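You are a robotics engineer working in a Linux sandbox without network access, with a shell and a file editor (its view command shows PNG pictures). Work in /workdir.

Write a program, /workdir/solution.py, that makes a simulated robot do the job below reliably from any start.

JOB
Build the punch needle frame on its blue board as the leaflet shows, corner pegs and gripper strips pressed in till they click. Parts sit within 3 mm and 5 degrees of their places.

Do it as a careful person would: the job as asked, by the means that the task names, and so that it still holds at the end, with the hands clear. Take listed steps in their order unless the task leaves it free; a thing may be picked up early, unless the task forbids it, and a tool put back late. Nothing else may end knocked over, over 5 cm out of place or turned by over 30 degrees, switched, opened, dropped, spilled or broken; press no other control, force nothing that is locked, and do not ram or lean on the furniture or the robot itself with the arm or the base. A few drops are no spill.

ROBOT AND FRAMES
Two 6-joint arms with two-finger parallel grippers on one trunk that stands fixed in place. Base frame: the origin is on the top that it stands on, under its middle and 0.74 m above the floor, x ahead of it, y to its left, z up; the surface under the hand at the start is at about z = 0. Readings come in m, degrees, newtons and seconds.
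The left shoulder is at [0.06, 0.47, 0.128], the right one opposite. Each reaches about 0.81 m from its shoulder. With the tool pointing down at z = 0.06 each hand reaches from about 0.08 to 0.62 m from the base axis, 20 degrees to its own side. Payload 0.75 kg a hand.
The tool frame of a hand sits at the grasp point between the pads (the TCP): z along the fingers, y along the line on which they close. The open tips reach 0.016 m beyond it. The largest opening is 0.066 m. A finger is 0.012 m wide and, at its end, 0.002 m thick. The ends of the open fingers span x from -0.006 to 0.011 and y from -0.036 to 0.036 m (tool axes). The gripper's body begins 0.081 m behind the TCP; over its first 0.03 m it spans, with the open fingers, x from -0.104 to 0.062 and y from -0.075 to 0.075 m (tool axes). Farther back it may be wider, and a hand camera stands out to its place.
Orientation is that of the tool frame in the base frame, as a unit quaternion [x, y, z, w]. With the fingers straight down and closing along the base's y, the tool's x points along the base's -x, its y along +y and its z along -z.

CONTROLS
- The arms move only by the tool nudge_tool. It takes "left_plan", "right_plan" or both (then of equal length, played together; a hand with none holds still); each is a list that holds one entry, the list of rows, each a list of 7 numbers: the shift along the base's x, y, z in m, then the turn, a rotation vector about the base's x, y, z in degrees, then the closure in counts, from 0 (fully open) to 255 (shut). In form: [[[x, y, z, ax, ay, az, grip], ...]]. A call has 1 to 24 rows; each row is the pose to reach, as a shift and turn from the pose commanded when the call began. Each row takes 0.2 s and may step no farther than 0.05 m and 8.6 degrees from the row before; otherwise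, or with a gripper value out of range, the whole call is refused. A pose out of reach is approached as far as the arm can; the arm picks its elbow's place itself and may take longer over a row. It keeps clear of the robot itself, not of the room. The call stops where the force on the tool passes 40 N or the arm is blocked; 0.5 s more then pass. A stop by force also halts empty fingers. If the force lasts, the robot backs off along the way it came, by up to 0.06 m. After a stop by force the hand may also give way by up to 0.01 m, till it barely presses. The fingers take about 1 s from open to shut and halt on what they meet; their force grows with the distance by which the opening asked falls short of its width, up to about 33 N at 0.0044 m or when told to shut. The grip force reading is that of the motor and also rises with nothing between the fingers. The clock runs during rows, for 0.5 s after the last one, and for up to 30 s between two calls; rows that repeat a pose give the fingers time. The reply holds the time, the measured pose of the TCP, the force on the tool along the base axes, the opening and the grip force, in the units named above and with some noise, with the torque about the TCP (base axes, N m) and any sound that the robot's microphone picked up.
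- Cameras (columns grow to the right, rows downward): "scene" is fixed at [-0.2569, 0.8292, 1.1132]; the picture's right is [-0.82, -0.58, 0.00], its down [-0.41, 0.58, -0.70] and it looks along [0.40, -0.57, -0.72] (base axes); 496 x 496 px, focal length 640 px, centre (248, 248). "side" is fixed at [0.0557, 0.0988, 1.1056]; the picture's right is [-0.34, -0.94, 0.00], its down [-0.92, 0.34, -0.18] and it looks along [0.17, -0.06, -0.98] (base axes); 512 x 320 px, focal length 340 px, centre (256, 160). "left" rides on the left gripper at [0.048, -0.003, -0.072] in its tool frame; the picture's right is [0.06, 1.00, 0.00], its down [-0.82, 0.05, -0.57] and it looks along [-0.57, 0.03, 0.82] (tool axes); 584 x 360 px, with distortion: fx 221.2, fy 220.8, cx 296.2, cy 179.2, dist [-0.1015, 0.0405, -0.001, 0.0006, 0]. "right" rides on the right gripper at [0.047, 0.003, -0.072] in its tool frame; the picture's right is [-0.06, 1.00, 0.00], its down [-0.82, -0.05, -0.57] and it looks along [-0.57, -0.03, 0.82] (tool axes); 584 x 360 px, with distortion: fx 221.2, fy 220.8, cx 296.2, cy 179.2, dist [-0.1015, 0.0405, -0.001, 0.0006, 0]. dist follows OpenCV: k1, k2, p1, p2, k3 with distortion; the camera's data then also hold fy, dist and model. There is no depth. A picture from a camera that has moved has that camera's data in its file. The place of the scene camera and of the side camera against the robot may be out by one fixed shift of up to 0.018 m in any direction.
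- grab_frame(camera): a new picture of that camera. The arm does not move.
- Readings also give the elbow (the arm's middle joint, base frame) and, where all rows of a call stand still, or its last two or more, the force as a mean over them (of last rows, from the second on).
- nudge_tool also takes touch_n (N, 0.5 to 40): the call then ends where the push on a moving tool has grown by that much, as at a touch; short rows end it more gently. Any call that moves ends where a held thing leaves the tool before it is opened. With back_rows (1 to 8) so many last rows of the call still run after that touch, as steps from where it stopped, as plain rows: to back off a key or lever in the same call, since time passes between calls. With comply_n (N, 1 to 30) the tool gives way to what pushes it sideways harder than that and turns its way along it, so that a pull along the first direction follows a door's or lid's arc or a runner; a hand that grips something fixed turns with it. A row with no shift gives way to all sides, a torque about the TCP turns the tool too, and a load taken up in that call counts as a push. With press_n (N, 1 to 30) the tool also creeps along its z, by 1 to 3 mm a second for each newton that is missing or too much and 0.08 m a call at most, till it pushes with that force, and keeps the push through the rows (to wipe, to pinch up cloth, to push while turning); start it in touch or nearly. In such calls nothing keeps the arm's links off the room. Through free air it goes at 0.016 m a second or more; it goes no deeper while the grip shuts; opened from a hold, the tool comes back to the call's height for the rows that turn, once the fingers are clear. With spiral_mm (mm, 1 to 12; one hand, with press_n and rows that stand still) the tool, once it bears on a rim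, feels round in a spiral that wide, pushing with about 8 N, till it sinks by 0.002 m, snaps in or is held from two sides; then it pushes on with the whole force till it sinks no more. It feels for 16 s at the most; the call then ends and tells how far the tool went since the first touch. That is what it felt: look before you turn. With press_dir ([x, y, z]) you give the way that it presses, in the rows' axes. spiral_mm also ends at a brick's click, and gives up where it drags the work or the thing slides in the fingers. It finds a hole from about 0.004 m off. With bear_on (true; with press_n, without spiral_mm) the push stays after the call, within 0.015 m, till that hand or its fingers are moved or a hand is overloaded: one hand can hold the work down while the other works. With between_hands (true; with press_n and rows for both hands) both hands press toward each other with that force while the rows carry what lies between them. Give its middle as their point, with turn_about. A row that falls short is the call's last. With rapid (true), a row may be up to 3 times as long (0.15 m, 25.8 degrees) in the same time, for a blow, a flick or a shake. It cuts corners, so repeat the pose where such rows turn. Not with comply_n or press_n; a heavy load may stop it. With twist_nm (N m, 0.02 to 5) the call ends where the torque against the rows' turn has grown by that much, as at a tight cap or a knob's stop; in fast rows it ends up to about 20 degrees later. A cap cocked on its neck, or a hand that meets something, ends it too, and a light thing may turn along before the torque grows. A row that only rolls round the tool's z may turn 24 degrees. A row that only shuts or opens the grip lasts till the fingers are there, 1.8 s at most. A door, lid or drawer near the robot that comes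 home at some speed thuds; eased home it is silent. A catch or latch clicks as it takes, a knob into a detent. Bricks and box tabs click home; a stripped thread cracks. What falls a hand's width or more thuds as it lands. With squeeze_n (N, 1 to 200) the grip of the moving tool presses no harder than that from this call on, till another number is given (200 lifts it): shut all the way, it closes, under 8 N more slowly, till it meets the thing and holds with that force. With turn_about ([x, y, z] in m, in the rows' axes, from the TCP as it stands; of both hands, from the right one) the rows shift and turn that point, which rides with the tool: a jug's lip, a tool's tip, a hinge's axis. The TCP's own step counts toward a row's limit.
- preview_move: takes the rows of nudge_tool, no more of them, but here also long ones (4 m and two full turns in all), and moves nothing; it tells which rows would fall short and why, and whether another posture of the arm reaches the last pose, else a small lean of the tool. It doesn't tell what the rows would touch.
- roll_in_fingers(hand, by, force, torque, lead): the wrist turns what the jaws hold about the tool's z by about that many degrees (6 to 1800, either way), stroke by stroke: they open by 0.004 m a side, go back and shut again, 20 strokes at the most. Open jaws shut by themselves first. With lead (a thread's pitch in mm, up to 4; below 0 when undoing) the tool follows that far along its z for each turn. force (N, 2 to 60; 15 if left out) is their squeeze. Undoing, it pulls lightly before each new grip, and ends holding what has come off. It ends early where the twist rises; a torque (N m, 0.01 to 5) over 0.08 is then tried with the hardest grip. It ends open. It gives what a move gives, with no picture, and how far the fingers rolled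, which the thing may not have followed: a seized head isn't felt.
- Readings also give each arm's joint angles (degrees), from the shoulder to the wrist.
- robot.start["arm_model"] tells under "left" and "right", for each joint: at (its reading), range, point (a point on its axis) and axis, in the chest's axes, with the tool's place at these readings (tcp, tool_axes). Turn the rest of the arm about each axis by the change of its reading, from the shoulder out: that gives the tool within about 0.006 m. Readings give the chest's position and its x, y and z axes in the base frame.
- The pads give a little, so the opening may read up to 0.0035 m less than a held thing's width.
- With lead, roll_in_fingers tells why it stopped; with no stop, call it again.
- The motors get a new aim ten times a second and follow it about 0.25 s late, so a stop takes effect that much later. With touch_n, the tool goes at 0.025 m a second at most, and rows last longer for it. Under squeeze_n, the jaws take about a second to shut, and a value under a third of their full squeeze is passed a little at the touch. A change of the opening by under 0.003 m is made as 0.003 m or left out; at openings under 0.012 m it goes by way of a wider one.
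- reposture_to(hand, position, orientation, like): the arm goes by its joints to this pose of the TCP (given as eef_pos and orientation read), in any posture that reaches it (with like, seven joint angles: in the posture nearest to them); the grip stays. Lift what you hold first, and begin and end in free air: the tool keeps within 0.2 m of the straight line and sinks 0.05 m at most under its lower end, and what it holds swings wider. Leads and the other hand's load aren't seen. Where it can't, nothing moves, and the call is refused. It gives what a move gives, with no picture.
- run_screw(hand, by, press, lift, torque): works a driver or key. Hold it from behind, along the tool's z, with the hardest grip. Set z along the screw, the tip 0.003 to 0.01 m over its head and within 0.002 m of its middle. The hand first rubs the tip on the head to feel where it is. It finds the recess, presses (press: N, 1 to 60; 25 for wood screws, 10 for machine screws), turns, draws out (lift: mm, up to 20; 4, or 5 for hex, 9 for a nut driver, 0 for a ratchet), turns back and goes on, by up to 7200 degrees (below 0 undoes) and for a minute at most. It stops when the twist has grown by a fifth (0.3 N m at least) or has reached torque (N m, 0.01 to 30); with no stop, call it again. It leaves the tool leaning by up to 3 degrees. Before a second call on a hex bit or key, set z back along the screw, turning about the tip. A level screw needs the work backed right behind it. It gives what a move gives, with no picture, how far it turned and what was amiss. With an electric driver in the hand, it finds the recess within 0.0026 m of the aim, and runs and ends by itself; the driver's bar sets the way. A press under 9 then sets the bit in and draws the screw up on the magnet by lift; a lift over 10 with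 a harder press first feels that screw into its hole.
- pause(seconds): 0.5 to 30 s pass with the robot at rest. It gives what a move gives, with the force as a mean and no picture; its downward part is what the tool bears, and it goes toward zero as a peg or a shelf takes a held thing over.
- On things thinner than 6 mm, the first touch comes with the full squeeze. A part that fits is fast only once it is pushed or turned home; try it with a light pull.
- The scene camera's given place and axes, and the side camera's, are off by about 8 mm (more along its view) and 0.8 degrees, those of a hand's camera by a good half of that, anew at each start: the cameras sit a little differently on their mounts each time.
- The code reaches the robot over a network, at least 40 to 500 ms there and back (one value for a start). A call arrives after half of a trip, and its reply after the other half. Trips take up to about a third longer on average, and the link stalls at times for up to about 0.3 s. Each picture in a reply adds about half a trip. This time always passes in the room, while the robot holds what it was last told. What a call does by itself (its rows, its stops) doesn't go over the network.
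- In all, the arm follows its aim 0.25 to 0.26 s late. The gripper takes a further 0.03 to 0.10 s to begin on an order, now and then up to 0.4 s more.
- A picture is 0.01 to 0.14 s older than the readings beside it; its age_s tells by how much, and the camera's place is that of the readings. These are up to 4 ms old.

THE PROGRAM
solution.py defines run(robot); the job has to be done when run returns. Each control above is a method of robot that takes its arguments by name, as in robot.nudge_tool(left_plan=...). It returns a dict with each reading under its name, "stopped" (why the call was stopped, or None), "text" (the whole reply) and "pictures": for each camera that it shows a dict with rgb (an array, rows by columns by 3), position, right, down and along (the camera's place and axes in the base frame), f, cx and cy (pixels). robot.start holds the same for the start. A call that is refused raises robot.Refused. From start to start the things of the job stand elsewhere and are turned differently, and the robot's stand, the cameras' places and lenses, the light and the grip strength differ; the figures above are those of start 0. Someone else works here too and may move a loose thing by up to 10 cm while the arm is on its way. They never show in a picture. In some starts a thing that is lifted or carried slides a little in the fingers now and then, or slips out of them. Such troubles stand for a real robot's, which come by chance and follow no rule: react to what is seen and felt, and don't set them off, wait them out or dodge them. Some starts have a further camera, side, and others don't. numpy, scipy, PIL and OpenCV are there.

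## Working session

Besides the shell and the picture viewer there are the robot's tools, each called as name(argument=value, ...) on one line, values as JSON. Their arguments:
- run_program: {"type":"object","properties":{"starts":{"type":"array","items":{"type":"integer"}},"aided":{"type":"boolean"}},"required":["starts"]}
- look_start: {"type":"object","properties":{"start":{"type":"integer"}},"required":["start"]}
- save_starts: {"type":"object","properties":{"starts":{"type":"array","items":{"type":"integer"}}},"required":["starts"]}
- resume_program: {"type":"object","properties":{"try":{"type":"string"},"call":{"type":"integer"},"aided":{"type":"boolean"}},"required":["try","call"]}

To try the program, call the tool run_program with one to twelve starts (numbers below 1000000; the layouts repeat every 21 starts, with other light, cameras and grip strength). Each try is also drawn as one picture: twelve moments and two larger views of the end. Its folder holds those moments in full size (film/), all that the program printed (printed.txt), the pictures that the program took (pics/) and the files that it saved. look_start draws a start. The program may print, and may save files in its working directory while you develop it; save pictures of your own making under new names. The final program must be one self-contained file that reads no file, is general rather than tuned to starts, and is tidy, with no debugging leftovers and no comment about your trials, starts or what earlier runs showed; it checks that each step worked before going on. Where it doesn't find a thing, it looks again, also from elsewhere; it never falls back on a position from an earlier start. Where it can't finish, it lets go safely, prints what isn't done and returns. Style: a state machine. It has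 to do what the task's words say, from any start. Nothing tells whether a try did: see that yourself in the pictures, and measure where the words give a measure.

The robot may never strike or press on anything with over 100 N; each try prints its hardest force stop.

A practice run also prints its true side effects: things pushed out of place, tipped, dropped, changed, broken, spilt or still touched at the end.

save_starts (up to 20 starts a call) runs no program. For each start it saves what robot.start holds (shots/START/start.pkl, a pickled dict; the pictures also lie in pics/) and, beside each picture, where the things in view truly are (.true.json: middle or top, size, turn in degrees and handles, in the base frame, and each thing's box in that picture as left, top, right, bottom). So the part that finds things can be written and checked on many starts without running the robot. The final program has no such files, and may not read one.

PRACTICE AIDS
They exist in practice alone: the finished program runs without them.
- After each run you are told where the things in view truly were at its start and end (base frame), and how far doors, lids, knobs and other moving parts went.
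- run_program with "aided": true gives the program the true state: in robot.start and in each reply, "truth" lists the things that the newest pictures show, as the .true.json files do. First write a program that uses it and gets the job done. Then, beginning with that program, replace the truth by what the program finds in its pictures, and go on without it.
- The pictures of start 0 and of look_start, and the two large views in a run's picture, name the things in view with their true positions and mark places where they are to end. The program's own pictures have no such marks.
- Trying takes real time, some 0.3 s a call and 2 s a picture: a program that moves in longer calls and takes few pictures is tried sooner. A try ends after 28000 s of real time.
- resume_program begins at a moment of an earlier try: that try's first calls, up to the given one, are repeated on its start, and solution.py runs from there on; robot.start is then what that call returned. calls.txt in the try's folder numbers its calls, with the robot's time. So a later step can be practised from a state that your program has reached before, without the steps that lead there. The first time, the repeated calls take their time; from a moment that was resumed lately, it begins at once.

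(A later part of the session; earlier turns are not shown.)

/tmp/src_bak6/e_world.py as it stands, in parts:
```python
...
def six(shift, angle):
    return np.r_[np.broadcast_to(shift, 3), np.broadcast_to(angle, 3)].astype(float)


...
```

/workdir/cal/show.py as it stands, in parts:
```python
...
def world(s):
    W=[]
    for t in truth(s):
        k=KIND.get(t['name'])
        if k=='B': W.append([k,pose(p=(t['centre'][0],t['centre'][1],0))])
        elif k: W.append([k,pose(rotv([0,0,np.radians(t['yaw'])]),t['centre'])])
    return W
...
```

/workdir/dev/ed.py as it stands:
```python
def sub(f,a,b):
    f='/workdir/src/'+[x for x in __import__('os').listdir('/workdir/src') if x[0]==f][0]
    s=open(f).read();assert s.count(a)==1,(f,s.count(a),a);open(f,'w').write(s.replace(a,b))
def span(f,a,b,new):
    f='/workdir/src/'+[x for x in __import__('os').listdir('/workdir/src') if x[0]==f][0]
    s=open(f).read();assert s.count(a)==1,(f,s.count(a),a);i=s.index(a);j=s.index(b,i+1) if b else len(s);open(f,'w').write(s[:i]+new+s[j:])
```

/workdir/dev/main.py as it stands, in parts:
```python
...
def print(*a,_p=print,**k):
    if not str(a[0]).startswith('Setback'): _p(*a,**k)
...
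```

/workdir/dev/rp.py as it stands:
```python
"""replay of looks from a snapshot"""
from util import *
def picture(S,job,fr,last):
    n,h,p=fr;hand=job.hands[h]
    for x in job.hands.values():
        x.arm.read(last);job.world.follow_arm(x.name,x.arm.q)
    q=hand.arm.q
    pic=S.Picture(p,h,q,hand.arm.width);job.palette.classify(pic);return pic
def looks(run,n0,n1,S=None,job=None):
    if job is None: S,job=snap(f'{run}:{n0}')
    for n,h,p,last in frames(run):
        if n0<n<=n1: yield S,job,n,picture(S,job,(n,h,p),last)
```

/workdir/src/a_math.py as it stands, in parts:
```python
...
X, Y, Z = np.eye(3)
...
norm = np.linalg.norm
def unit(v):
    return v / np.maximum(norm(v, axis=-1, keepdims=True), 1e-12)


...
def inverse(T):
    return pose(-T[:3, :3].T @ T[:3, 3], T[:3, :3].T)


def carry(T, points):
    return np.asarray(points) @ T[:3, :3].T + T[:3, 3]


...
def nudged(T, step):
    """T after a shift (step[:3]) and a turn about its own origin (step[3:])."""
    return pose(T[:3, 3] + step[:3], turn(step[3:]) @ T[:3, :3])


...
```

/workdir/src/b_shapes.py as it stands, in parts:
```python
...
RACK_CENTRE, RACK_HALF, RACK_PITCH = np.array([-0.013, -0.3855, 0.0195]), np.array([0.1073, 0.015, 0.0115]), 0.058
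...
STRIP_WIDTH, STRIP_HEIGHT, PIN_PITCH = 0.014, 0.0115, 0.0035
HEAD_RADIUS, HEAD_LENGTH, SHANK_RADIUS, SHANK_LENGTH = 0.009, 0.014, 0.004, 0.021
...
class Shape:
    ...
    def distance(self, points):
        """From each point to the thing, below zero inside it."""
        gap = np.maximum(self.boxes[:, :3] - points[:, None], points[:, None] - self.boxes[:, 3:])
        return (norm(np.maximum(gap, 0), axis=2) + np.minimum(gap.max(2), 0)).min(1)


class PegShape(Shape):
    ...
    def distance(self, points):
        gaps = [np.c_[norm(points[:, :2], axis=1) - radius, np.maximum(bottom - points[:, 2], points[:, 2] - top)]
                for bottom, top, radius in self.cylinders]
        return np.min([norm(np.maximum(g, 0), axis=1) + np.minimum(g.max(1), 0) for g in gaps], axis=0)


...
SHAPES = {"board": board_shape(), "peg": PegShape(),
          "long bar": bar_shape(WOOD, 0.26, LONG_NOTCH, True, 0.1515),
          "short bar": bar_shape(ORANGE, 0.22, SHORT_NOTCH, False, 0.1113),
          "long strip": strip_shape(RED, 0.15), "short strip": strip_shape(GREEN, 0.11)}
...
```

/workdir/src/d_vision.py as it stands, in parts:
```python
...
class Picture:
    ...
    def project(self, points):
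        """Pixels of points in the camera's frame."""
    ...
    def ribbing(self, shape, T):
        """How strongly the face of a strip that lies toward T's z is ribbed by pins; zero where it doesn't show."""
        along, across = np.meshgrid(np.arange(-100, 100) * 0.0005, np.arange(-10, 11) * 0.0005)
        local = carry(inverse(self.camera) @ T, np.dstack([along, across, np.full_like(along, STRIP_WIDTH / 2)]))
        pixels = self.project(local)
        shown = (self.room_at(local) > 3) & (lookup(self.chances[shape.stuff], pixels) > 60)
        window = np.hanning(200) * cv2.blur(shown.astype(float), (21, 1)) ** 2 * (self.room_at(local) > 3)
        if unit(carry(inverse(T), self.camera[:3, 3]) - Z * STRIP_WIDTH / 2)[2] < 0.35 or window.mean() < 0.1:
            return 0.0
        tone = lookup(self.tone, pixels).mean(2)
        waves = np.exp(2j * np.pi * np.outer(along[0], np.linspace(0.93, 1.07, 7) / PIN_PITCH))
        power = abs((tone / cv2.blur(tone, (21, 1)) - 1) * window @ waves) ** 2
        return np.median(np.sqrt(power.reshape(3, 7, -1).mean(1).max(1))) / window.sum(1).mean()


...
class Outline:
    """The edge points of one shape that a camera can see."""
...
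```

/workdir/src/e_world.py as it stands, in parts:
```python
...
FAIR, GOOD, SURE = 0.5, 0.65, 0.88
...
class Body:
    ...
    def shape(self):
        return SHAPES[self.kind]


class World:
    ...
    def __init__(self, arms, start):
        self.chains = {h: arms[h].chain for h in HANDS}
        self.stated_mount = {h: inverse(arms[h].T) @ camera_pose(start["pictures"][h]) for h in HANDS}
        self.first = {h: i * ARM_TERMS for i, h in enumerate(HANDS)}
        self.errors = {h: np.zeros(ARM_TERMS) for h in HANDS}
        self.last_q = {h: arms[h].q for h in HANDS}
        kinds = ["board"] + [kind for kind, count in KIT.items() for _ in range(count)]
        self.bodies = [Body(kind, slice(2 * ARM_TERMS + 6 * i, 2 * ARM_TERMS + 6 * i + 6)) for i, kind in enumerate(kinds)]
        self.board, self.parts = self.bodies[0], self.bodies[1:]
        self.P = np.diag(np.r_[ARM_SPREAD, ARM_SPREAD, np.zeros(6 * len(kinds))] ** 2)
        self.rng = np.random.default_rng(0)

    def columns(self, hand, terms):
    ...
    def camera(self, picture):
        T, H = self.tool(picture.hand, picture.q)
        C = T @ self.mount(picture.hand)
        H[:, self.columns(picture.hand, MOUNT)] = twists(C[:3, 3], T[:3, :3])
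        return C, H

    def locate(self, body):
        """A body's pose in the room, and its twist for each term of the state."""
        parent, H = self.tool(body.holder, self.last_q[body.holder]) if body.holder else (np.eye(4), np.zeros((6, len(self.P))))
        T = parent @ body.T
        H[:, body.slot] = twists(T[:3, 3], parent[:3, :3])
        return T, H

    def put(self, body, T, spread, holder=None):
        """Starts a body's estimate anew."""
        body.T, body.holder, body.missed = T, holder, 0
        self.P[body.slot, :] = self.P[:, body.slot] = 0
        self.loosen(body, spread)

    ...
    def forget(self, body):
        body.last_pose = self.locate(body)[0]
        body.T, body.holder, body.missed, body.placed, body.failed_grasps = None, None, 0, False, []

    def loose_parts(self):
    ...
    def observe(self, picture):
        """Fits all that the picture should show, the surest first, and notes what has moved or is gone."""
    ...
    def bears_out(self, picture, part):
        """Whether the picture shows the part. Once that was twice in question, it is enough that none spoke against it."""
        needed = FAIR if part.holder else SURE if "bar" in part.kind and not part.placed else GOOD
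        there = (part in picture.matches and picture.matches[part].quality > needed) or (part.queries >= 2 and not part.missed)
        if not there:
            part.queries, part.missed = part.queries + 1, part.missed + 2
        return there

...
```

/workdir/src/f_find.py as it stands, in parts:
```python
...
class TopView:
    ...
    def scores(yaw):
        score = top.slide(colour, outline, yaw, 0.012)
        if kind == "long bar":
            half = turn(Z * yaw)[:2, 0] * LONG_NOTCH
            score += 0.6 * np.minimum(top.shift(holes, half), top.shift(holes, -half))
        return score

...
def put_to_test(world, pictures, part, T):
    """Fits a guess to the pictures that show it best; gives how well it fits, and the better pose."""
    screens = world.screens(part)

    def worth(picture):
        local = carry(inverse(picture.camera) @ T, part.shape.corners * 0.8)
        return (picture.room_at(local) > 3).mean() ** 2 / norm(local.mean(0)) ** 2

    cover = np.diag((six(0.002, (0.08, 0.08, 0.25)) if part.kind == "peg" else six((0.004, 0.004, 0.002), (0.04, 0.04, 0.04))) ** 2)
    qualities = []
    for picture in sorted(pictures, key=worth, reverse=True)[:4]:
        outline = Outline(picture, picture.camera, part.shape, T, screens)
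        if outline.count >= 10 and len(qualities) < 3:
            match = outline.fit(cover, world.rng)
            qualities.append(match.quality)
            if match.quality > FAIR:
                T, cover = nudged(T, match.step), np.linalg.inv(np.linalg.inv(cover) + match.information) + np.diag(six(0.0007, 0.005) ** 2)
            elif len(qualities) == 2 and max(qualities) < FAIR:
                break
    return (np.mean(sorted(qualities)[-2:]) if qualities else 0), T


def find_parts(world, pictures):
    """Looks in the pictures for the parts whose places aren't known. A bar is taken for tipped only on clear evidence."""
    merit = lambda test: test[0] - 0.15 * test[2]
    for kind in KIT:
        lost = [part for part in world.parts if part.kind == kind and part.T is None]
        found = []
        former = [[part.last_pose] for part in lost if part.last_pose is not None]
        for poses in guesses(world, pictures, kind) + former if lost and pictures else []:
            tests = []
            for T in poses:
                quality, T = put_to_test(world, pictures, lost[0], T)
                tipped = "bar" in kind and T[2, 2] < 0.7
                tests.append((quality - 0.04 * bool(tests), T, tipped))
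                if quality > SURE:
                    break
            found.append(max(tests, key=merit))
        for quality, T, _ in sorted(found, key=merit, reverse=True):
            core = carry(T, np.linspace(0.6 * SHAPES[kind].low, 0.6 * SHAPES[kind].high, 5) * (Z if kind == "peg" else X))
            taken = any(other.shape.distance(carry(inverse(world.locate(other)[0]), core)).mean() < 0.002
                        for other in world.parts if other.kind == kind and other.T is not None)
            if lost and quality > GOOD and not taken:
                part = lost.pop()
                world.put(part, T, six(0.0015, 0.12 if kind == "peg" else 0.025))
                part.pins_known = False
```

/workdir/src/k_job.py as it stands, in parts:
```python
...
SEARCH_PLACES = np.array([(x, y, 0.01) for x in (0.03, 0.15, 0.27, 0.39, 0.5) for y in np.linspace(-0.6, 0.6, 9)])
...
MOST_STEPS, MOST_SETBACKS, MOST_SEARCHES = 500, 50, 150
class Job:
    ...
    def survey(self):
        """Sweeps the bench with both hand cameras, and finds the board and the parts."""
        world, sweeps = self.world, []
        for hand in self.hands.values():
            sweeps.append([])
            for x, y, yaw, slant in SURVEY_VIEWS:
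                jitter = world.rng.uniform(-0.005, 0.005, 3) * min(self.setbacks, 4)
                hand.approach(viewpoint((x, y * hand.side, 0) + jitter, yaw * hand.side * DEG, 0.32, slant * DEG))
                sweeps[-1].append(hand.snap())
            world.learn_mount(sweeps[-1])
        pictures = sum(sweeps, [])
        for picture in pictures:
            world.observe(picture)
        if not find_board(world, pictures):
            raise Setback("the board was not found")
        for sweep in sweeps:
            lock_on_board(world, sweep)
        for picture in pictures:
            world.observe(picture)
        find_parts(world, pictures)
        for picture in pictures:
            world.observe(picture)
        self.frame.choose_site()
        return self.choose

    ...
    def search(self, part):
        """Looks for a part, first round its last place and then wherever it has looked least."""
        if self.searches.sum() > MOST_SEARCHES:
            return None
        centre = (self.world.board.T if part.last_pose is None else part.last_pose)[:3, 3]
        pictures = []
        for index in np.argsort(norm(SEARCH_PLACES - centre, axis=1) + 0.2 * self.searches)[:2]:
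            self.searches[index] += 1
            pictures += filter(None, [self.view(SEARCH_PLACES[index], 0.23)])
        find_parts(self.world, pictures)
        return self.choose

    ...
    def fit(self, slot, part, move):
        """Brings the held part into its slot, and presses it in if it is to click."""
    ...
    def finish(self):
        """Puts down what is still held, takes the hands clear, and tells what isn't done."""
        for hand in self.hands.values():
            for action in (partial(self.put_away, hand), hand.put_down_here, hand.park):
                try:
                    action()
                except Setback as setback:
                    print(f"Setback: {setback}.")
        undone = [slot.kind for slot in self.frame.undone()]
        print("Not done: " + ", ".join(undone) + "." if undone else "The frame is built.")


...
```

```bash
cd /workdir/dev; cat > /tmp/e1.py <<'EOF'
from ed import *
sub('f','''    qualities = []
    for picture in sorted(pictures, key=worth, reverse=True)[:4]:
        outline = Outline(picture, picture.camera, part.shape, T, screens)
        if outline.count >= 10 and len(qualities) < 3:
            match = outline.fit(cover, world.rng)
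            qualities.append(match.quality)
            if match.quality > FAIR:
                T, cover = nudged(T, match.step), np.linalg.inv(np.linalg.inv(cover) + match.information) + np.diag(six(0.0007, 0.005) ** 2)
            elif len(qualities) == 2 and max(qualities) < FAIR:
                break
    return (np.mean(sorted(qualities)[-2:]) if qualities else 0), T
''','''    scores = []
    for picture in sorted(pictures, key=worth, reverse=True)[:4]:
        outline = Outline(picture, picture.camera, part.shape, T, screens)
        if outline.count >= 10 and len(scores) < 3:
            match = outline.fit(cover, world.rng)
            scores.append((match.quality * (min(1, match.fill / 0.78) if part.kind == "peg" else 1), match.count + 0.1))
            if match.quality > FAIR:
                T, cover = nudged(T, match.step), np.linalg.inv(np.linalg.inv(cover) + match.information) + np.diag(six(0.0007, 0.005) ** 2)
            elif len(scores) == 2 and max(scores)[0] < FAIR:
                break
    qualities, counts = zip(*sorted(scores)[-2:] or [(0, 1)])
    return np.average(qualities, weights=np.minimum(counts, 40)) * min(1, max(counts) / 24), T


def is_taken(world, kind, T):
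    """Whether a part of that kind is known to be there, or anything at all where a peg's head would be."""
    core = carry(T, HEAD_LENGTH / 2 * Z[None] if kind == "peg" else np.outer(np.linspace(-0.6, 0.6, 5), X * SHAPES[kind].high))
    return any(other.shape.distance(carry(inverse(world.locate(other)[0]), core)).mean() < 0.003
               for other in world.bodies if other.T is not None and kind in ("peg", other.kind))
''')
sub('f','''    """Looks in the pictures for the parts whose places aren't known. A bar is taken for tipped only on clear evidence."""''',
'''    """Looks in the pictures for the parts whose places aren't known. It takes clearer evidence to hold a bar for tipped,
    or to find a part again where it has been given up before."""''')
span('f','''            core = carry(T, np.linspace(0.6''','''                part = lost.pop()''','''            losses = sum(norm(T[:3, 3] - place) < 0.015 for place in world.losses)
            if lost and quality > GOOD + 0.07 * np.clip(losses - 1, 0, 3) and not is_taken(world, kind, T):
''')
sub('e','''        self.rng = np.random.default_rng(0)
''','''        self.rng, self.losses = np.random.default_rng(0), []
''')
sub('e','''        body.T, body.holder, body.missed = T, holder, 0
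''','''        body.T, body.holder, body.missed, body.queries = T, holder, 0, min(body.queries, 2)
''')
sub('e','''        body.last_pose = self.locate(body)[0]
''','''        body.last_pose = self.locate(body)[0]
        self.losses.append(body.last_pose[:3, 3])
''')
span('e','''        """Whether the picture shows the part. Once''','''        if not there:''','''        """Whether the picture shows the part. One that has stood up to several checks passes if nothing speaks against it."""
        needed = FAIR if part.holder else SURE if "bar" in part.kind and not part.placed and part.queries < 2 else GOOD
        there = (part in picture.matches and picture.matches[part].quality > needed) or (part.queries > 2 and not part.missed)
''')
span('k','''        """Looks for a part, first round''','''            self.searches[index] += 1''','''        """Looks for a part, first round its last place and where its kind is kept, and then wherever it has looked least."""
        if self.searches.sum() > MOST_SEARCHES:
            return None
        pictures, distances = [], norm(SEARCH_PLACES - carry(self.world.board.T, RACK_CENTRE * (part.kind == "peg")), axis=1) + 0.1
        if part.last_pose is not None:
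            distances = np.minimum(distances, norm(SEARCH_PLACES - part.last_pose[:3, 3], axis=1))
        for index in np.argsort(distances + 0.2 * self.searches)[:2]:
''')
span('k','''        for hand in self.hands.values():
            for action in (partial(self.put_away''','''        undone = [slot.kind''','''        actions = [action for hand in self.hands.values() for action in (partial(self.put_away, hand), hand.put_down_here, hand.park)]
        for action in [self.recover] + actions:
            try:
                action()
            except Setback as setback:
                print(f"Setback: {setback}.")
''')
EOF
python3 /tmp/e1.py; cat ed.py; cd ..; ./build.sh src/*.py dev/log.py dev/main.py; grep -n "def finish" -A14 src/k_job.py; grep -n "def find_parts" -A32 src/f_find.py; grep -n "def search" -A16 src/k_job.py;  grep -n "def bears_out" -A10 src/e_world.py
```

```text
def sub(f,a,b):
    f='/workdir/src/'+[x for x in __import__('os').listdir('/workdir/src') if x[0]==f][0]
    s=open(f).read();assert s.count(a)==1,(f,s.count(a),a);open(f,'w').write(s.replace(a,b))
def span(f,a,b,new):
    f='/workdir/src/'+[x for x in __import__('os').listdir('/workdir/src') if x[0]==f][0]
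    s=open(f).read();assert s.count(a)==1,(f,s.count(a),a);i=s.index(a);j=s.index(b,i+1) if b else len(s);open(f,'w').write(s[:i]+new+s[j:])
2593 solution.py
438:    def finish(self):
439-        """Puts down what is still held, takes the hands clear, and tells what isn't done."""
440-        for hand in self.hands.values():
441-            for action in (partial(self.put_away, hand), hand.put_down_here, hand.park):
442-                try:
443-                    action()
444-                except Setback as setback:
445-                    print(f"Setback: {setback}.")
446-        undone = [slot.kind for slot in self.frame.undone()]
447-        print("Not done: " + ", ".join(undone) + "." if undone else "The frame is built.")
448-
449-
450-def run(robot):
451-    job = Job(robot)
452-    job.run(job.survey)
190:def find_parts(world, pictures):
191-    """Looks in the pictures for the parts whose places aren't known. A bar is taken for tipped only on clear evidence."""
192-    merit = lambda test: test[0] - 0.15 * test[2]
193-    for kind in KIT:
194-        lost = [part for part in world.parts if part.kind == kind and part.T is None]
195-        found = []
196-        former = [[part.last_pose] for part in lost if part.last_pose is not None]
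197-        for poses in guesses(world, pictures, kind) + former if lost and pictures else []:
198-            tests = []
199-            for T in poses:
200-                quality, T = put_to_test(world, pictures, lost[0], T)
201-                tipped = "bar" in kind and T[2, 2] < 0.7
202-                tests.append((quality - 0.04 * bool(tests), T, tipped))
203-                if quality > SURE:
204-                    break
205-            found.append(max(tests, key=merit))
206-        for quality, T, _ in sorted(found, key=merit, reverse=True):
207-            core = carry(T, np.linspace(0.6 * SHAPES[kind].low, 0.6 * SHAPES[kind].high, 5) * (Z if kind == "peg" else X))
208-            taken = any(other.shape.distance(carry(inverse(world.locate(other)[0]), core)).mean() < 0.002
209-                        for other in world.parts if other.kind == kind and other.T is not None)
210-            if lost and quality > GOOD and not taken:
211-                part = lost.pop()
212-                world.put(part, T, six(0.0015, 0.12 if kind == "peg" else 0.025))
213-                part.pins_known = False
145:    def search(self, part):
146-        """Looks for a part, first round its last place and then wherever it has looked least."""
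147-        if self.searches.sum() > MOST_SEARCHES:
148-            return None
149-        centre = (self.world.board.T if part.last_pose is None else part.last_pose)[:3, 3]
150-        pictures = []
151-        for index in np.argsort(norm(SEARCH_PLACES - centre, axis=1) + 0.2 * self.searches)[:2]:
152-            self.searches[index] += 1
153-            pictures += filter(None, [self.view(SEARCH_PLACES[index], 0.23)])
154-        find_parts(self.world, pictures)
155-        return self.choose
156-
157-    def examine(self, part):
158-        """Finds which face of a strip bears the pins: the one that shows them, or else one that can't be seen."""
159-        rolls, ribbing = [pose(R=turn(X * quarter * np.pi / 2)) for quarter in range(4)], np.zeros(4)
160-        for distance, side in ((0.14, 1), (0.14, -1), (0.12, 0)):
161-            across = unit(np.cross(Z, part.T[:3, 0]))
283:    def bears_out(self, picture, part):
284-        """Whether the picture shows the part. Once that was twice in question, it is enough that none spoke against it."""
285-        needed = FAIR if part.holder else SURE if "bar" in part.kind and not part.placed else GOOD
286-        there = (part in picture.matches and picture.matches[part].quality > needed) or (part.queries >= 2 and not part.missed)
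287-        if not there:
288-            part.queries, part.missed = part.queries + 1, part.missed + 2
289-        return there
290-
291-    def doubt(self, body):
292-        """How far the body's middle may be off."""
293-        return np.sqrt(np.trace(self.P[body.slot, body.slot][:3, :3]))Traceback (most recent call last):
  File "/tmp/e1.py", line 1, in <module>
    from ed import *
ModuleNotFoundError: No module named 'ed'
```

```bash
cd /workdir/dev; PYTHONPATH=. python3 /tmp/e1.py; cd ..; ./build.sh src/*.py dev/log.py dev/main.py; grep -n "def finish" -A14 src/k_job.py; cat dev/util.py; cat dev/main.py; cat dev/t30.py; cat dev/n.sh
```

```text
2602 solution.py
439:    def finish(self):
440-        """Puts down what is still held, takes the hands clear, and tells what isn't done."""
441-        actions = [action for hand in self.hands.values() for action in (partial(self.put_away, hand), hand.put_down_here, hand.park)]
442-        for action in [self.recover] + actions:
443-            try:
444-                action()
445-            except Setback as setback:
446-                print(f"Setback: {setback}.")
447-        undone = [slot.kind for slot in self.frame.undone()]
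448-        print("Not done: " + ", ".join(undone) + "." if undone else "The frame is built.")
449-
450-
451-def run(robot):
452-    job = Job(robot)
453-    job.run(job.survey)
import sys,pickle,cv2,numpy as np,glob,os
sys.path.insert(0,'/workdir')
from sheet import sheet
from tr import truth
np.set_printoptions(suppress=True,precision=3,linewidth=200)
def rundir(r): return r if os.path.isdir(r) else glob.glob('/workdir/runs/'+r+'*')[0]
def readlog(r,name='log.pkl'):
    L=[];f=open(rundir(r)+'/'+name,'rb')
    while True:
        try:L.append(pickle.load(f))
        except (EOFError,pickle.UnpicklingError): return L
def frames(r):
    """(n, hand, picture dict, last reading)"""
    d=rundir(r);last=None;out=[];F=iter(sorted((f for f in glob.glob(d+'/pics/*.png') if not os.path.basename(f).startswith('000_')),key=lambda f:int(os.path.basename(f).split('_')[0])))
    for n,name,kw,rep in readlog(r):
        if 'left_eef_pos' in rep:last=rep
        if name in('grab_frame','start'):
            for h,p in rep['pictures'].items():
                f=next(F) if n else f'{d}/pics/000_{h}.png'
                if h in('left','right'): out.append((n,h,dict(p,n=n,rgb=cv2.imread(f)[:,:,::-1].copy()),last))
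    return out
def lib(*mods):
    import types
    m=types.ModuleType('sol');sys.modules['sol']=m
    for f in sorted(glob.glob('/workdir/src/*.py')):
        if not mods or os.path.basename(f)[0] in mods: exec(compile(open(f).read(),f,'exec'),m.__dict__)
    return m
def snap(path):
    """library + dev log helpers, and the job of a snapshot (no robot)"""
    S=lib();exec(compile(open('/workdir/dev/log.py').read(),'log.py','exec'),S.__dict__)
    r,n=path.split(':');return S,S.load_snapshot(f'{rundir(r)}/snap/{n}.pkl')
def plot(panels,path='/workdir/v/a.png',w=1400,h=190):
    """panels: list of (title,[series])"""
    col=[(200,80,0),(0,110,255),(0,160,0),(0,0,200),(160,0,160),(90,90,90)];ims=[]
    for t,ss in panels:
        im=np.full((h,w,3),255,np.uint8);lo=min(np.min(s) for s in ss);hi=max(np.max(s) for s in ss)+1e-9;n=max(len(s) for s in ss)
        Y=lambda v:int(h-8-(v-lo)/(hi-lo)*(h-16));X=lambda i:int(45+i*(w-55)/max(n-1,1))
        st=10**np.floor(np.log10((hi-lo)/2));st*=2 if (hi-lo)/st>10 else 1
        for v in np.arange(np.ceil(lo/st)*st,hi,st): cv2.line(im,(45,Y(v)),(w,Y(v)),(225,)*3);cv2.putText(im,'%g'%round(v,4),(0,Y(v)+4),0,.4,(0,0,0))
        for i in range(0,n,10 if n<300 else 50): cv2.line(im,(X(i),0),(X(i),h),(235,)*3);cv2.putText(im,str(i),(X(i),h-1),0,.3,(0,0,0))
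        for s,c in zip(ss,col):
            P=np.array([(X(i),Y(v)) for i,v in enumerate(s)],np.int32);cv2.polylines(im,[P],False,c,1,cv2.LINE_AA)
            for p in P: cv2.circle(im,tuple(p),1,c,-1)
        cv2.putText(im,t,(50,14),0,.5,(0,0,0));ims.append(im)
    cv2.imwrite(path,np.vstack(ims))
def rel(T): return np.r_[T[:3,3]*1e3,turn_of(T[:3,:3])/DEG].round(1)
JOB=[None]
def _d(a):
    j=JOB[0]
    if isinstance(a,Body): return f'p{j.world.bodies.index(a)}'
    if isinstance(a,Slot): return f's{j.frame.slots.index(a)}'
    if isinstance(a,Move): return f'[{a.hand} c{a.cost:.1f} o{(a.opening or 0)*1e3:.0f} g{rel(a.grasp.tool@pose(FINGER_TIP))[:3] if a.grasp else ""} at{a.goal[:3,3].round(3) if a.goal is not None else ""}]'
    return str(a)
def _state(name):
    f=getattr(Job,name)
    def g(s,*a):
        if name=='choose':
            snapshot(s)
            if s.frame.site is not None:
                s.frame.review();note('  frame',' '.join(f'{i}:{(s.frame.misfit(x,x.part)*1e3).round(1)}{"C"*x.clicked}' for i,x in enumerate(s.frame.slots) if x.part and (x is s.__dict__.get('_last') or i==1)),*[f'gaps {(s.frame.notch_gaps(x,s.frame.bar_pose(x))*1e3).round(1).tolist()} skew {s.frame.skew(x)/DEG:.1f}' for x in s.frame.shorts if x.part and x is s.__dict__.get('_last')])
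        else:
            note(name.upper(),*map(_d,a),f't={s.hands["left"].arm.reply["t"]:.0f}');s._last=next((x for x in a if isinstance(x,Slot)),None)
        try: return f(s,*a)
        except Setback as e: note('SETBACK',e);raise
    g.__name__=name;setattr(Job,name,g)
for _n in 'survey choose check search examine pick hand_over set_down fit gauge adjust nudge press recover inspect finish'.split(): _state(_n)
def _wrap(cls,name,after):
    f=getattr(cls,name)
    def g(s,*a,**k):
        n=ROBOT_LOG[0].n;r=f(s,*a,**k);note('   ',name,after(s,r,*a),f'({ROBOT_LOG[0].n-n})');return r
    setattr(cls,name,g)
_wrap(Hand,'settle',lambda s,r,*a:f'{r*1e3:.2f}')
_wrap(Hand,'take',lambda s,r,p,m:f'w{s.arm.width*1e3:.1f} {rel(p.T@m.grasp.tool)}')
def _sunk(s,r,aim,marks,*a): return f'{((carry(s.T,marks)-carry(aim,marks))*1e3).round(1).tolist()} F{s.arm.force.round(0)}'
_wrap(Hand,'lower',_sunk)
_wrap(Job,'insert',lambda s,r,*a:f'{r}')
_lead=Arm.lead_to;LEADS=[]
def _l(s,c,w):
    T=s.T;r=_lead(s,c,w);LEADS.append(f"{(s.T[2,3]-T[2,3])*1e3:.1f}/{s.force[2]:.0f}/{norm(s.force[:2]):.0f}");return r
Arm.lead_to=_l
_pt=Hand.push_till_click
def _p(s,a,b):
    LEADS.clear();T=s.T;r=_pt(s,a,b);note('    push',s.arm.clicked,' '.join(LEADS),'drift',((s.T-T)[:2,3]*1e3).round(1));return r
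Hand.push_till_click=_p
_wrap(Picture,'ribbing',lambda s,r,*a:f'{r*1e3:.1f}')
_ff=find_parts
def find_parts(world,pictures):
    t=time.process_time();_ff(world,pictures);note('   find_parts lost',[i for i,b in enumerate(world.bodies) if b.T is None],f'{time.process_time()-t:.0f}s')
_rv=Job.finish
def _fin(s):
    note('  final',' '.join(f'{i}:{(s.frame.misfit(x,x.part)*1e3).round(1)}' for i,x in enumerate(s.frame.slots) if x.part and x.part.T is not None and not x.part.holder and all(h.part for h in x.hosts)));_rv(s)
Job.finish=_fin
def print(*a,_p=print,**k):
    if not str(a[0]).startswith('Setback'): _p(*a,**k)
def run(robot):
    global MOST_SETBACKS;MOST_SETBACKS=12
    job=JOB[0]=begin(robot)
    try: job.run(job.choose)
    except Exception:
        import traceback;note(traceback.format_exc());raise
    note('END cpu',round(time.process_time()),'setbacks',job.setbacks)
from rp import *
import re
for d in sorted(glob.glob('/workdir/runs/036_*')):
    run=os.path.basename(d);F=None
    for line in open(d+'/notes.txt'):
        m=re.match(r'(\d+) FIT s(\d+) p([5-8])',line)
        if not m: continue
        n0=int(m[1]);S,job=snap(f'{run}:{n0}');part=job.world.bodies[int(m[3])]
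        F=F or frames(run);out=[]
        fr=[f for f in F if f[0]>n0 and f[1]==part.holder][:4]
        for n,h,p,last in fr:
            pic=picture(S,job,(n,h,p),last);job.world.observe(pic)
            out.append(round(1e3*pic.ribbing(part.shape,job.world.locate(part)[0]),1))
        print(run,n0,'p',m[3],(S.inverse(part.T)[:3,3]*1e3).round(),out,flush=True)
#!/bin/bash
# n.sh RUN [FROM TO [all]] : notes
d=$(ls -d /workdir/runs/$1* | head -1)
awk -v a=${2:-0} -v e=${3:-99999} '$1+0>=a && $1+0<=e' $d/notes.txt | if [ "$4" = all ]; then cat; else grep -vE "  look|settle|frame $|frame 1:[^:]*$"; fi | sed 's/ t=[0-9]*//; s/  */ /g' | cut -c1-170
```

```bash
cd /workdir/dev; grep -n "def load_snapshot" -A12 log.py; for r in 136 137 146; do echo == $r; grep -nE "ribbing|SETBACK|EXAMINE|FIT s(8|9|10|11) |HAND_OVER p[5-8]|PICK p[5-8]|SET_DOWN p[5-8]" ../runs/039_start$r/notes.txt | cut -d: -f2- | sed 's/ t=[0-9]*//; s/  */ /g; s/ at\[.*//' | awk '/ribbing/{printf "%s ", $3; next}{printf "\n%s | ", $0}' | cut -c1-170; done
```

```text
36:def load_snapshot(path):
37-    L=Loader(open(path,'rb'));L.palette=Palette();job,L.palette.felts=L.load();return job
38-_observe=World.observe
39-def _logged(s,pic):
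40-    _observe(s,pic)
41-    if ROBOT_LOG[0] and not hasattr(pic,'logged'):
42-        pic.logged=1
43-        note('  look',pic.hand[0],' '.join(f"{s.bodies.index(b)}{'h' if b.holder else ''}:{m.quality:.2f}" for b,m in pic.matches.items()))
44-        with open('looks.pkl','ab') as f: pickle.dump((ROBOT_LOG[0].n,pic.hand,[(s.bodies.index(b),m.pixels.astype('f4'),m.agrees,m.quality) for b,m in pic.matches.items()],[None if b.T is None else s.locate(b)[0] for b in s.bodies],pic.camera),f)
45-World.observe=_logged
46-def begin(robot):
47-    robot=ROBOT_LOG[0]=LogRobot(robot)
48-    if robot.start['t']>0:
== 136

599 EXAMINE p5 | 15.8 0.0 0.0 1.4 
606 EXAMINE p6 | 23.6 0.0 0.0 1.8 
609 PICK p5 [right c2.1 o32 g[-32. 0. 0.8] at] | 
623 FIT s8 p5 [right c1.1 o32 g[-32.3 -0. 1. ] | 9.0 
681 PICK p6 [right c5.5 o32 g[-32. 0. 0.8] at] | 
699 FIT s9 p6 [right c2.7 o32 g[-32.6 -0.1 1.7] | 1.5 
705 SETBACK the strip's pins are not on top | 
710 SET_DOWN p6 [right c6.4 o32 g[-32.8 -0. 2.1] | 
721 EXAMINE p6 | 13.6 0.0 0.0 1.5 
724 PICK p6 [left c1.4 o32 g[-32. 0. 0.8] at] | 
743 FIT s9 p6 [left c0.2 o32 g[-33.9 -0. 2.8] | 24.2 
791 EXAMINE p7 | 18.9 0.0 0.0 0.9 
796 EXAMINE p8 | 29.6 0.0 0.0 3.5 
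802 PICK p7 [right c2.0 o32 g[-12. 0. 0.8] at] | 
821 FIT s11 p7 [right c0.5 o32 g[-11.9 0. 2.7] | 12.5 
874 PICK p8 [left c3.3 o32 g[-12. 0. 0.8] at] | 
891 FIT s10 p8 [left c0.7 o32 g[-10.4 -0. 1.5] | 20.4 
== 137

100 SETBACK the long bar is not where it was | 
626 EXAMINE p5 | 30.4 0.0 0.0 1.5 
631 EXAMINE p6 | 38.8 0.0 0.0 0.9 
634 PICK p6 [right c2.0 o32 g[-32. 0. 0.8] at] | 
648 SETBACK the long strip slipped out of the right hand | 
657 EXAMINE p6 | 30.9 0.0 0.0 1.4 
660 PICK p6 [right c2.0 o32 g[-32. 0. 0.8] at] | 
677 FIT s8 p6 [right c1.9 o32 g[-32.7 -0. 0.1] | 11.6 
738 PICK p5 [right c6.7 o32 g[-32. 0. 0.8] at] | 
754 SET_DOWN p5 [right c6.5 o32 g[-32.8 0. 0.1] | 
763 PICK p5 [left c0.6 o32 g[-32. 0. 0.8] at] | 
781 FIT s9 p5 [left c4.5 o32 g[-31.3 0. -2.2] | 17.6 
856 EXAMINE p7 | 21.5 0.0 0.0 1.1 
861 EXAMINE p8 | 13.3 0.0 0.0 0.0 
866 PICK p8 [left c1.0 o32 g[12. -0. 0.8] at] | 
882 SETBACK the fingers missed the short strip | 
886 PICK p8 [left c1.6 o32 g[24. -0. 0.8] at] | 
908 FIT s10 p8 [left c1.4 o32 g[-11.2 0.1 -0.9] | 0.7 
919 SETBACK the strip's pins are not on top | 
924 SET_DOWN p8 [left c5.5 o32 g[-11.3 0.1 -0.8] | 
935 EXAMINE p8 | 0.8 0.0 0.0 10.4 
938 PICK p8 [left c0.1 o30 g[42. -2. 0.] at] | 
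955 HAND_OVER p8 [right c0.5 o30 g[12. -0. 0.8] | 
956 SETBACK the short strip slipped out of the left hand | 
965 EXAMINE p8 | 0.7 0.0 0.0 1.4 0.5 1.8 0.0 0.0 0.4 0.0 0.0 0.0 
976 PICK p8 [left c0.1 o32 g[42. 0. -0.8] at] | 
989 HAND_OVER p8 [right c0.6 o28 g[12. -2. -0.] | 
1014 HAND_OVER p8 [left c1.8 o30 g[-24. 0. 0.8] | 
1040 FIT s10 p8 [left c1.3 o32 g[-23.2 -0.4 -0.5] | 11.8 
1087 PICK p7 [right c1.9 o32 g[-12. 0. 0.8] at] | 
1104 FIT s11 p7 [right c1.1 o32 g[-12.5 0. 0.7] | 12.1 
== 146

131 SETBACK the peg is not where it was | 
695 SETBACK the peg is not where it was | 
723 SETBACK no way to bring a peg to its place was found | 
751 SETBACK the fingers missed the peg | 
760 SETBACK the peg is not where it was | 
770 SETBACK no way to bring a peg to its place was found | 
779 SETBACK no way to bring a peg to its place was found | 
789 SETBACK no way to bring a peg to its place was found | 
804 SETBACK the peg is not where it was | 
819 SETBACK the peg is not where it was | 
838 SETBACK the peg is not where it was | 
940 EXAMINE p5 | 12.1 0.0 0.0 0.9 
945 EXAMINE p6 | 10.7 0.0 0.0 1.0 
948 PICK p5 [right c3.5 o32 g[-42. 0. 0.8] at] | 
964 FIT s8 p5 [right c1.9 o32 g[-41.6 0.1 1.4] | 1.4 
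970 SETBACK the strip's pins are not on top | 
975 SET_DOWN p5 [right c6.2 o32 g[-41.7 0.1 1.7] | 
984 EXAMINE p5 | 9.7 0.0 0.0 3.4 
988 PICK p5 [left c0.6 o32 g[-32. 0. 0.8] at] | 
1007 FIT s9 p5 [left c0.4 o32 g[-31.2 -0. 1.3] | 8.2 
1059 PICK p6 [right c3.5 o32 g[42. -0. 0.8] at] | 
1080 FIT s8 p6 [right c2.4 o32 g[-42.7 0.1 0.4] | 2.0 
1086 SETBACK the strip's pins are not on top | 
1086 SET_DOWN p6 [right c6.2 o32 g[-42.7 0.1 0.6] | 
```

```bash
cd /workdir/dev; sed -i 's/job,L.palette.felts=L.load();return job/job,L.palette.felts=L.load();job.world.__dict__.setdefault("losses",[]);return job/' log.py
cat > t40.py <<'EOF'
from rp import *
ims=[]
for run,n0,n1,p in (('039_start136',699,705,6),('039_start146',964,970,5),('039_start146',1080,1086,6),('039_start136',623,640,5)):
    out=[]
    for S,job,n,pic in looks(run,n0,n1):
        part=job.world.bodies[p];job.world.observe(pic);T=job.world.locate(part)[0]
        out.append((n,round(1e3*pic.ribbing(part.shape,T),1),round(pic.matches[part].quality,2) if part in pic.matches else None))
        last=pic
        if len(out)==3: break
    print(run,out)
    px=last.project(S.carry(S.inverse(last.camera)@T,np.array([[x,0,.007] for x in(-.05,0,.05)])));print(px.round())
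    im=last.rgb[:,:,::-1].copy()
    for q in px: cv2.circle(im,tuple(int(v) for v in q),2,(0,255,255),-1)
    ims.append(cv2.resize(im,None,fx=1.3,fy=1.3))
cv2.imwrite('/workdir/v/a.png',np.vstack([np.hstack(ims[:2]),np.hstack(ims[2:])]))
EOF
export OMP_NUM_THREADS=1; python3 t40.py; (K=peg STEP=3 OFF=0 python3 fp.py 039_start12 039_start13 039_start140 > /tmp/fp1.txt 2>&1 &)
```

```text
039_start136 [(702, np.float64(1.8), np.float64(0.98)), (705, np.float64(1.5), np.float64(0.99))]
[[291. 123.]
 [299. 181.]
 [302. 208.]]
039_start146 [(967, np.float64(1.4), np.float64(0.83)), (970, np.float64(1.4), np.float64(0.97))]
[[296. 146.]
 [301. 211.]
 [304. 246.]]
039_start146 [(1083, np.float64(1.6), np.float64(0.94)), (1086, np.float64(2.0), np.float64(0.93))]
[[296. 149.]
 [302. 214.]
 [305. 249.]]
039_start136 [(627, np.float64(8.8), np.float64(0.99)), (630, np.float64(10.1), np.float64(0.9)), (633, np.float64(9.0), np.float64(0.98))]
[[291. 112.]
 [298. 193.]
 [302. 234.]]
```

View /workdir/v/a.png

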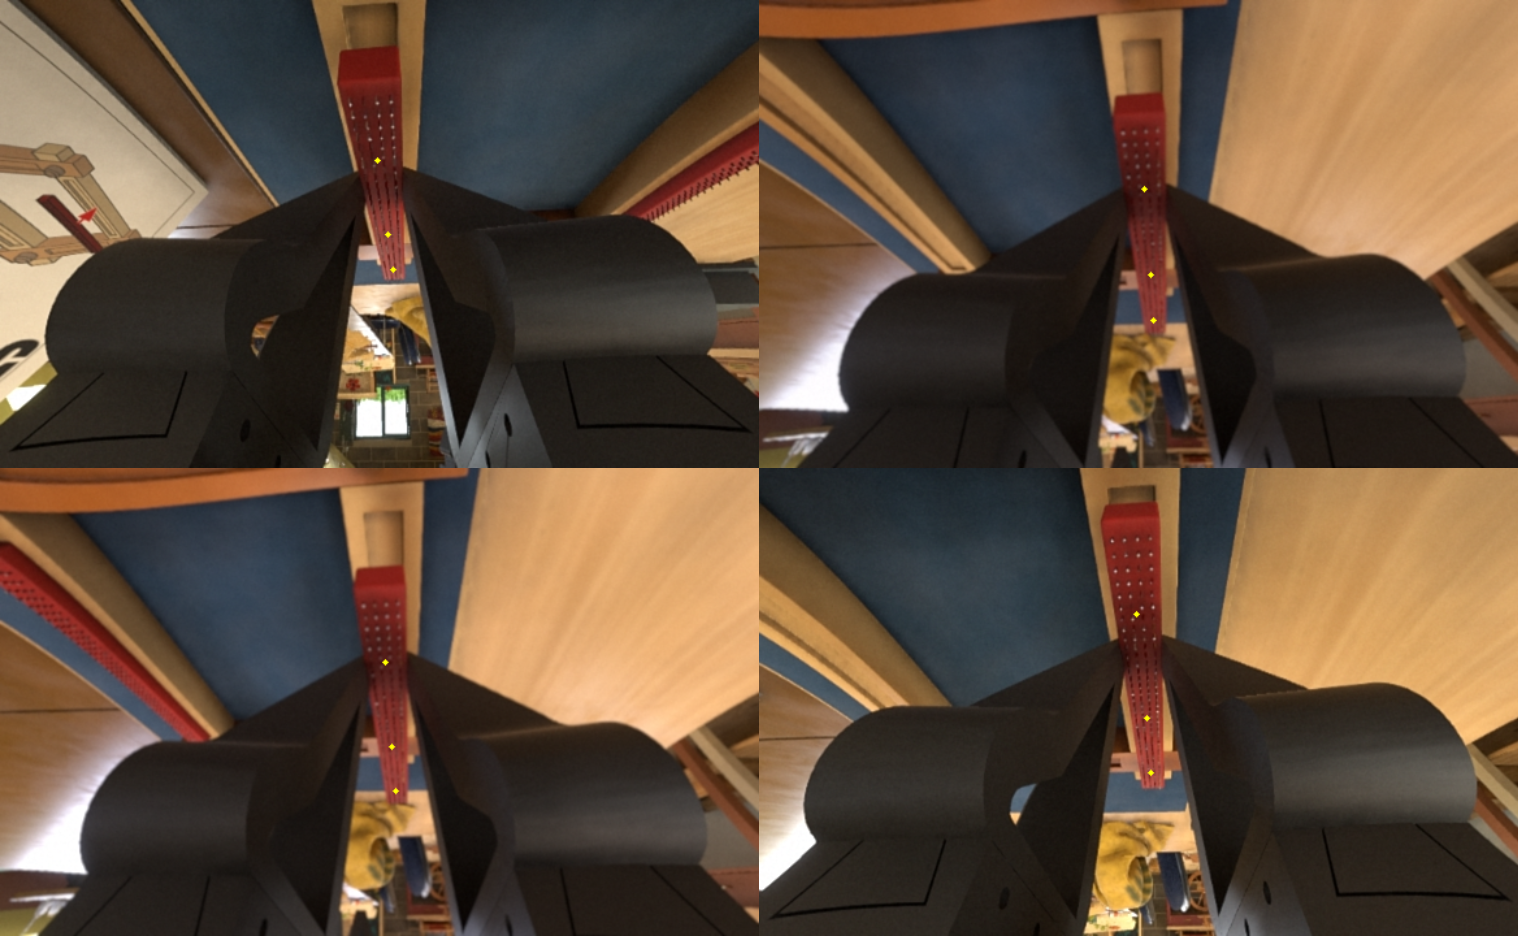

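```bash
cd /workdir/dev; cat > /tmp/e2.py <<'EOF'
from ed import *
sub('d','''        along, across = np.meshgrid(np.arange(-100, 100) * 0.0005, np.arange(-10, 11) * 0.0005)
''','''        eye, leeway = carry(inverse(T), self.camera[:3, 3]), shape.high[0] - 0.025
        along, across = np.meshgrid(np.arange(-100, 100) * 0.0005 + np.clip(eye[0], -leeway, leeway), np.arange(-10, 11) * 0.0005)
''')
sub('d','''        if unit(carry(inverse(T), self.camera[:3, 3]) - Z * STRIP_WIDTH / 2)[2] < 0.35''','''        if unit(eye - Z * STRIP_WIDTH / 2)[2] < 0.35''')
EOF
PYTHONPATH=. python3 /tmp/e2.py; sed -i "s#runs/036_\*#runs/'+sys.argv[1]+'*#" t30.py; sed -i 's/\[:4\]$/[:3]/' t30.py; export OMP_NUM_THREADS=1; python3 t30.py 039 | sed 's/np.float64//g'; grep -n "strip" ../src/b_shapes.py
```

```text
039_start126 671 p 5 [-33.   0.  17.] [(20.8), (20.4), (22.5)]
039_start126 759 p 6 [37.  0. 16.] [(6.9), (7.1), (8.5)]
039_start126 839 p 8 [-14.   0.  18.] [(14.6), (13.3), (15.1)]
039_start126 950 p 7 [-8. -0. 17.] [(11.2), (11.7), (11.4)]
039_start136 623 p 5 [-33.   0.  17.] [(22.1), (21.6), (22.0)]
039_start136 699 p 6 [-37.   0.  17.] [(5.0), (3.6), (5.7)]
039_start136 743 p 6 [-30.   0.  18.] [(15.4), (17.6), (16.6)]
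039_start136 821 p 7 [-13.   0.  19.] [(10.0), (11.9), (11.8)]
039_start136 891 p 8 [-11.  -0.  18.] [(19.0), (22.3), (20.3)]
039_start137 677 p 6 [-34.   0.  18.] [(18.9), (15.8), (18.2)]
039_start137 781 p 5 [-28.   0.  13.] [(18.7), (15.9), (14.5)]
039_start137 908 p 8 [-8.  0. 15.] [(0.9), (0.8), (0.8)]
039_start137 1040 p 8 [-21.   0.  16.] [(6.7), (6.7), (6.5)]
039_start137 1104 p 7 [-15.  -0.  20.] [(11.2), (10.6), (10.7)]
039_start138 636 p 5 [-32.   0.  18.] [(20.8), (20.7), (18.4)]
039_start138 714 p 6 [36. -0. 18.] [(13.9), (12.1), (16.3)]
039_start138 763 p 8 [-7.  0. 16.] [(6.4), (7.1), (7.4)]
039_start138 862 p 7 [-9.  0. 17.] [(4.2), (5.2), (4.3)]
039_start140 626 p 5 [-32.  -0.  17.] [(28.1), (25.4), (24.8)]
039_start140 702 p 6 [35. -0. 17.] [(20.4), (23.3), (24.3)]
039_start140 777 p 7 [-9. -1. 16.] [(15.1), (17.5), (15.6)]
039_start140 850 p 8 [17. -0. 16.] [(9.5), (10.4), (10.8)]
039_start141 697 p 5 [-32.   0.  17.] [(19.5), (24.1), (23.5)]
039_start141 769 p 6 [32. -0. 23.] [(22.4), (20.5), (20.6)]
039_start141 843 p 7 [-9.  0. 16.] [(14.6), (9.3), (13.7)]
039_start141 935 p 8 [-8. -0. 15.] [(10.4), (12.8), (11.8)]
039_start143 646 p 6 [34. -0. 17.] [(26.3), (28.0), (25.9)]
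039_start143 717 p 5 [-36.   0.  18.] [(10.7), (8.4), (16.4)]
039_start143 806 p 7 [ 8. -0. 16.] [(14.3), (16.6), (16.9)]
039_start143 901 p 8 [-8.  0. 14.] [(16.9), (8.8), (10.6)]
039_start144 642 p 5 [33.  0. 17.] [(17.2), (15.8), (17.2)]
039_start144 716 p 6 [-34.   0.  19.] [(13.8), (15.6), (19.1)]
039_start144 722 p 6 [-34.   0.  19.] [(15.6), (19.2), (20.2)]
039_start144 813 p 7 [-13.   0.  18.] [(13.5), (13.2), (13.3)]
039_start144 915 p 8 [-8.  0. 17.] [(7.3), (8.7), (7.6)]
039_start145 604 p 5 [-43.  -0.  17.] [(19.0), (22.5), (21.8)]
039_start145 729 p 6 [-31.   0.  11.] [(17.0), (18.0), (18.5)]
039_start145 822 p 7 [12. -0. 16.] [(15.5), (15.9), (16.7)]
039_start145 899 p 8 [29.  0. 16.] [(6.7), (8.0), (9.9)]
039_start146 964 p 5 [-42.   0.  18.] [(11.0), (11.7), (12.1)]
039_start146 1007 p 5 [-28.  -0.  17.] [(12.7), (10.5), (12.0)]
039_start146 1080 p 6 [-43.   0.  17.] [(11.3), (11.4), (8.6)]
158:def strip_shape(stuff, length):
198:          "long strip": strip_shape(RED, 0.15), "short strip": strip_shape(GREEN, 0.11)}
199:KIT = {"long bar": 2, "short bar": 2, "long strip": 2, "short strip": 2, "peg": 4}
```

```bash
cd /workdir/dev; ./n.sh 039_start146 520 700 all | cut -c1-150; cat /tmp/fp1.txt
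```

```text
522 look l 12h:0.82 0:1.00 2:0.96 4:0.78
529 settle 0.38 (7)
532 lower [[0.5, 0.1, -5.9]] F[-2. 2. 3.] (3)
534 look l 12h:0.60 0:1.00 2:0.99 4:0.87
534 insert True (15)
541 ! nudge_tool snap 
542 push True -1.7/7/3 -1.5/5/1 -1.1/5/3 -2.6/7/3 -1.1/9/1 -3.5/10/5 -3.1/18/3 -0.2/3/2 drift [-1.3 0.1]
547 look l 0:1.00 2:0.95 4:0.88 12:0.88
547 frame 1:[1. 0.7 0.1] 5:[0.1 0.1 0. ]C
547 PICK p10 [right c1.7 o20 g[ 4.7 -0.8 -10. ] at]
553 look r 0:0.95 5:0.97 10:0.98
557 look r 0:0.95 10:0.95
559 settle 0.62 (2)
560 settle 0.11 (0)
562 take w6.5 [ 0.3 -1.9 -1. -10. 0.3 0. ] (9)
565 look r 0:0.97 7:0.97 10h:1.00
565 frame 1:[1.1 0.7 0.1]
565 HAND_OVER p10 [left c0.7 o34 g[0. 0. 3.5] at[ 0.29 -0.07 0.09]]
570 look r 10h:0.94 0:1.00 8:1.00 6:0.96 2:0.93 3:0.93 1:0.92
575 look l 10h:0.78 0:0.88 8:0.94 6:0.28 5:0.90 7:0.95
579 look l 10h:0.69 0:0.92 8:0.97 6:0.83 5:0.91 7:0.89
579 settle 0.28 (0)
580 settle 0.52 (0)
582 take w16.3 [ 1.9 -0. 0.1 -0. -0.3 0. ] (7)
586 look r 0:1.00 8:1.00 6:0.93 3:0.91 2:0.91 1:1.00 10h:0.89
588 look l 10h:0.71 0:0.84 8:0.89 6:0.90 5:0.95 7:0.85
591 frame 1:[1.3 0.8 0.1]
591 FIT s4 p10 [left c0.2 o36 g[-1.1 -0.1 3.4] at[0.22 0.27 0.04]]
595 look l 10h:0.79 0:1.00 2:0.95 1:1.00 4:0.76
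598 look l 10h:0.50 0:1.00 1:1.00 2:1.00 4:0.75
604 settle 0.29 (6)
606 lower [[-0.1, 1.0, -4.0]] F[-2. 1. 2.] (2)
608 look l 10h:0.85 0:1.00 1:0.94 4:0.62
611 look l 0:1.00 10h:0.60 1:1.00 2:1.00 4:0.92
614 look l 0:1.00 1:1.00 10h:0.48 2:0.83 4:0.89
623 settle 0.45 (9)
626 lower [[-0.6, 0.7, -1.5]] F[-0. 6. 19.] (3)
628 look l 0:1.00 10h:0.65 1:0.97 4:0.87
631 look l 0:1.00 10h:0.19 1:1.00 4:0.90 2:0.95
634 look l 0:1.00 10h:0.38 1:0.96 4:0.94 2:0.82
636 settle 0.40 (2)
639 lower [[1.3, -1.1, -1.3]] F[-6. 7. 14.] (3)
641 look l 0:1.00 10h:0.42 1:1.00 4:0.67
644 look l 0:1.00 10h:0.29 1:1.00 4:0.75 2:0.84
647 look l 0:1.00 10h:0.40 1:0.94 4:0.87 2:1.00
648 settle 0.38 (1)
651 lower [[1.2, -0.3, -1.7]] F[-6. 5. 12.] (3)
653 look l 0:1.00 10h:0.41 1:1.00 4:0.88
656 look l 0:1.00 10h:0.81 1:1.00 4:0.83 2:0.95
659 look l 0:1.00 1:0.98 10h:0.83 4:0.74
660 settle 0.49 (1)
663 lower [[1.5, -2.4, 2.7]] F[-4. 6. 20.] (3)
665 look l 10h:0.63 0:1.00 1:0.96 4:0.65
668 look l 10h:0.60 0:1.00 1:0.96 4:0.87 2:1.00
671 look l 10h:0.90 0:1.00 1:0.97 4:0.72
674 settle 0.34 (3)
675 lower [[0.6, -0.6, -2.3]] F[-3. 4. 5.] (1)
677 look l 0:1.00 1:0.91 4:0.59 10h:0.53
677 insert True (82)
685 ! nudge_tool stopped in row 4 (left hand): the force on the tool passed its limit at 42 N (the readings
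686 push False -2.4/7/1 -2.0/8/1 -1.2/11/1 -1.4/16/0 -1.7/19/1 -1.6/21/2 -0.1/31/3 0.0/4/1 0.0/-2/4 drift [ 0.5 -1.3]
691 look l 0:1.00 1:0.95 2:0.96 4:0.78 10:0.86
691 frame 1:[2.4 0.2 0.1] 4:[0.3 0.5 8.4]
691 PRESS s4
695 look l 0:1.00 1:0.91 4:0.93 2:0.95 12:0.80 3:0.86 10:0.61
695 SETBACK the peg is not where it was
695 RECOVER
697 frame 1:[1.7 0.2 0.1]
697 CHECK p10
tart126 485 peg 0.77 [ 188. -199.   20.] [-0.7 -0.7 -0.1] [14. 13. 11.] 0.77/0.81/26
tart126 568 peg 0.67 [220.  34.  43.] [-0.3 -0.9  0. ] [-2. -3.  6.] 0.72/0.73/27
tart126 817 peg 0.78 [ 607. -133.    7.] [-1.  -0.  -0.1] [8. 7. 7.] 0.78/0.86/30
039_start126 13 calls
tart136 681 peg 0.83 [374.  24.  40.] [ 0.1  1.  -0. ] [14.  9.  9.] 0.85/0.96/34 0.81/0.81/32
tart136 721 peg 0.91 [372.  48.  41.] [-0.9 -0.5  0.1] [-2. -4.  7.] 0.93/0.76/30
```

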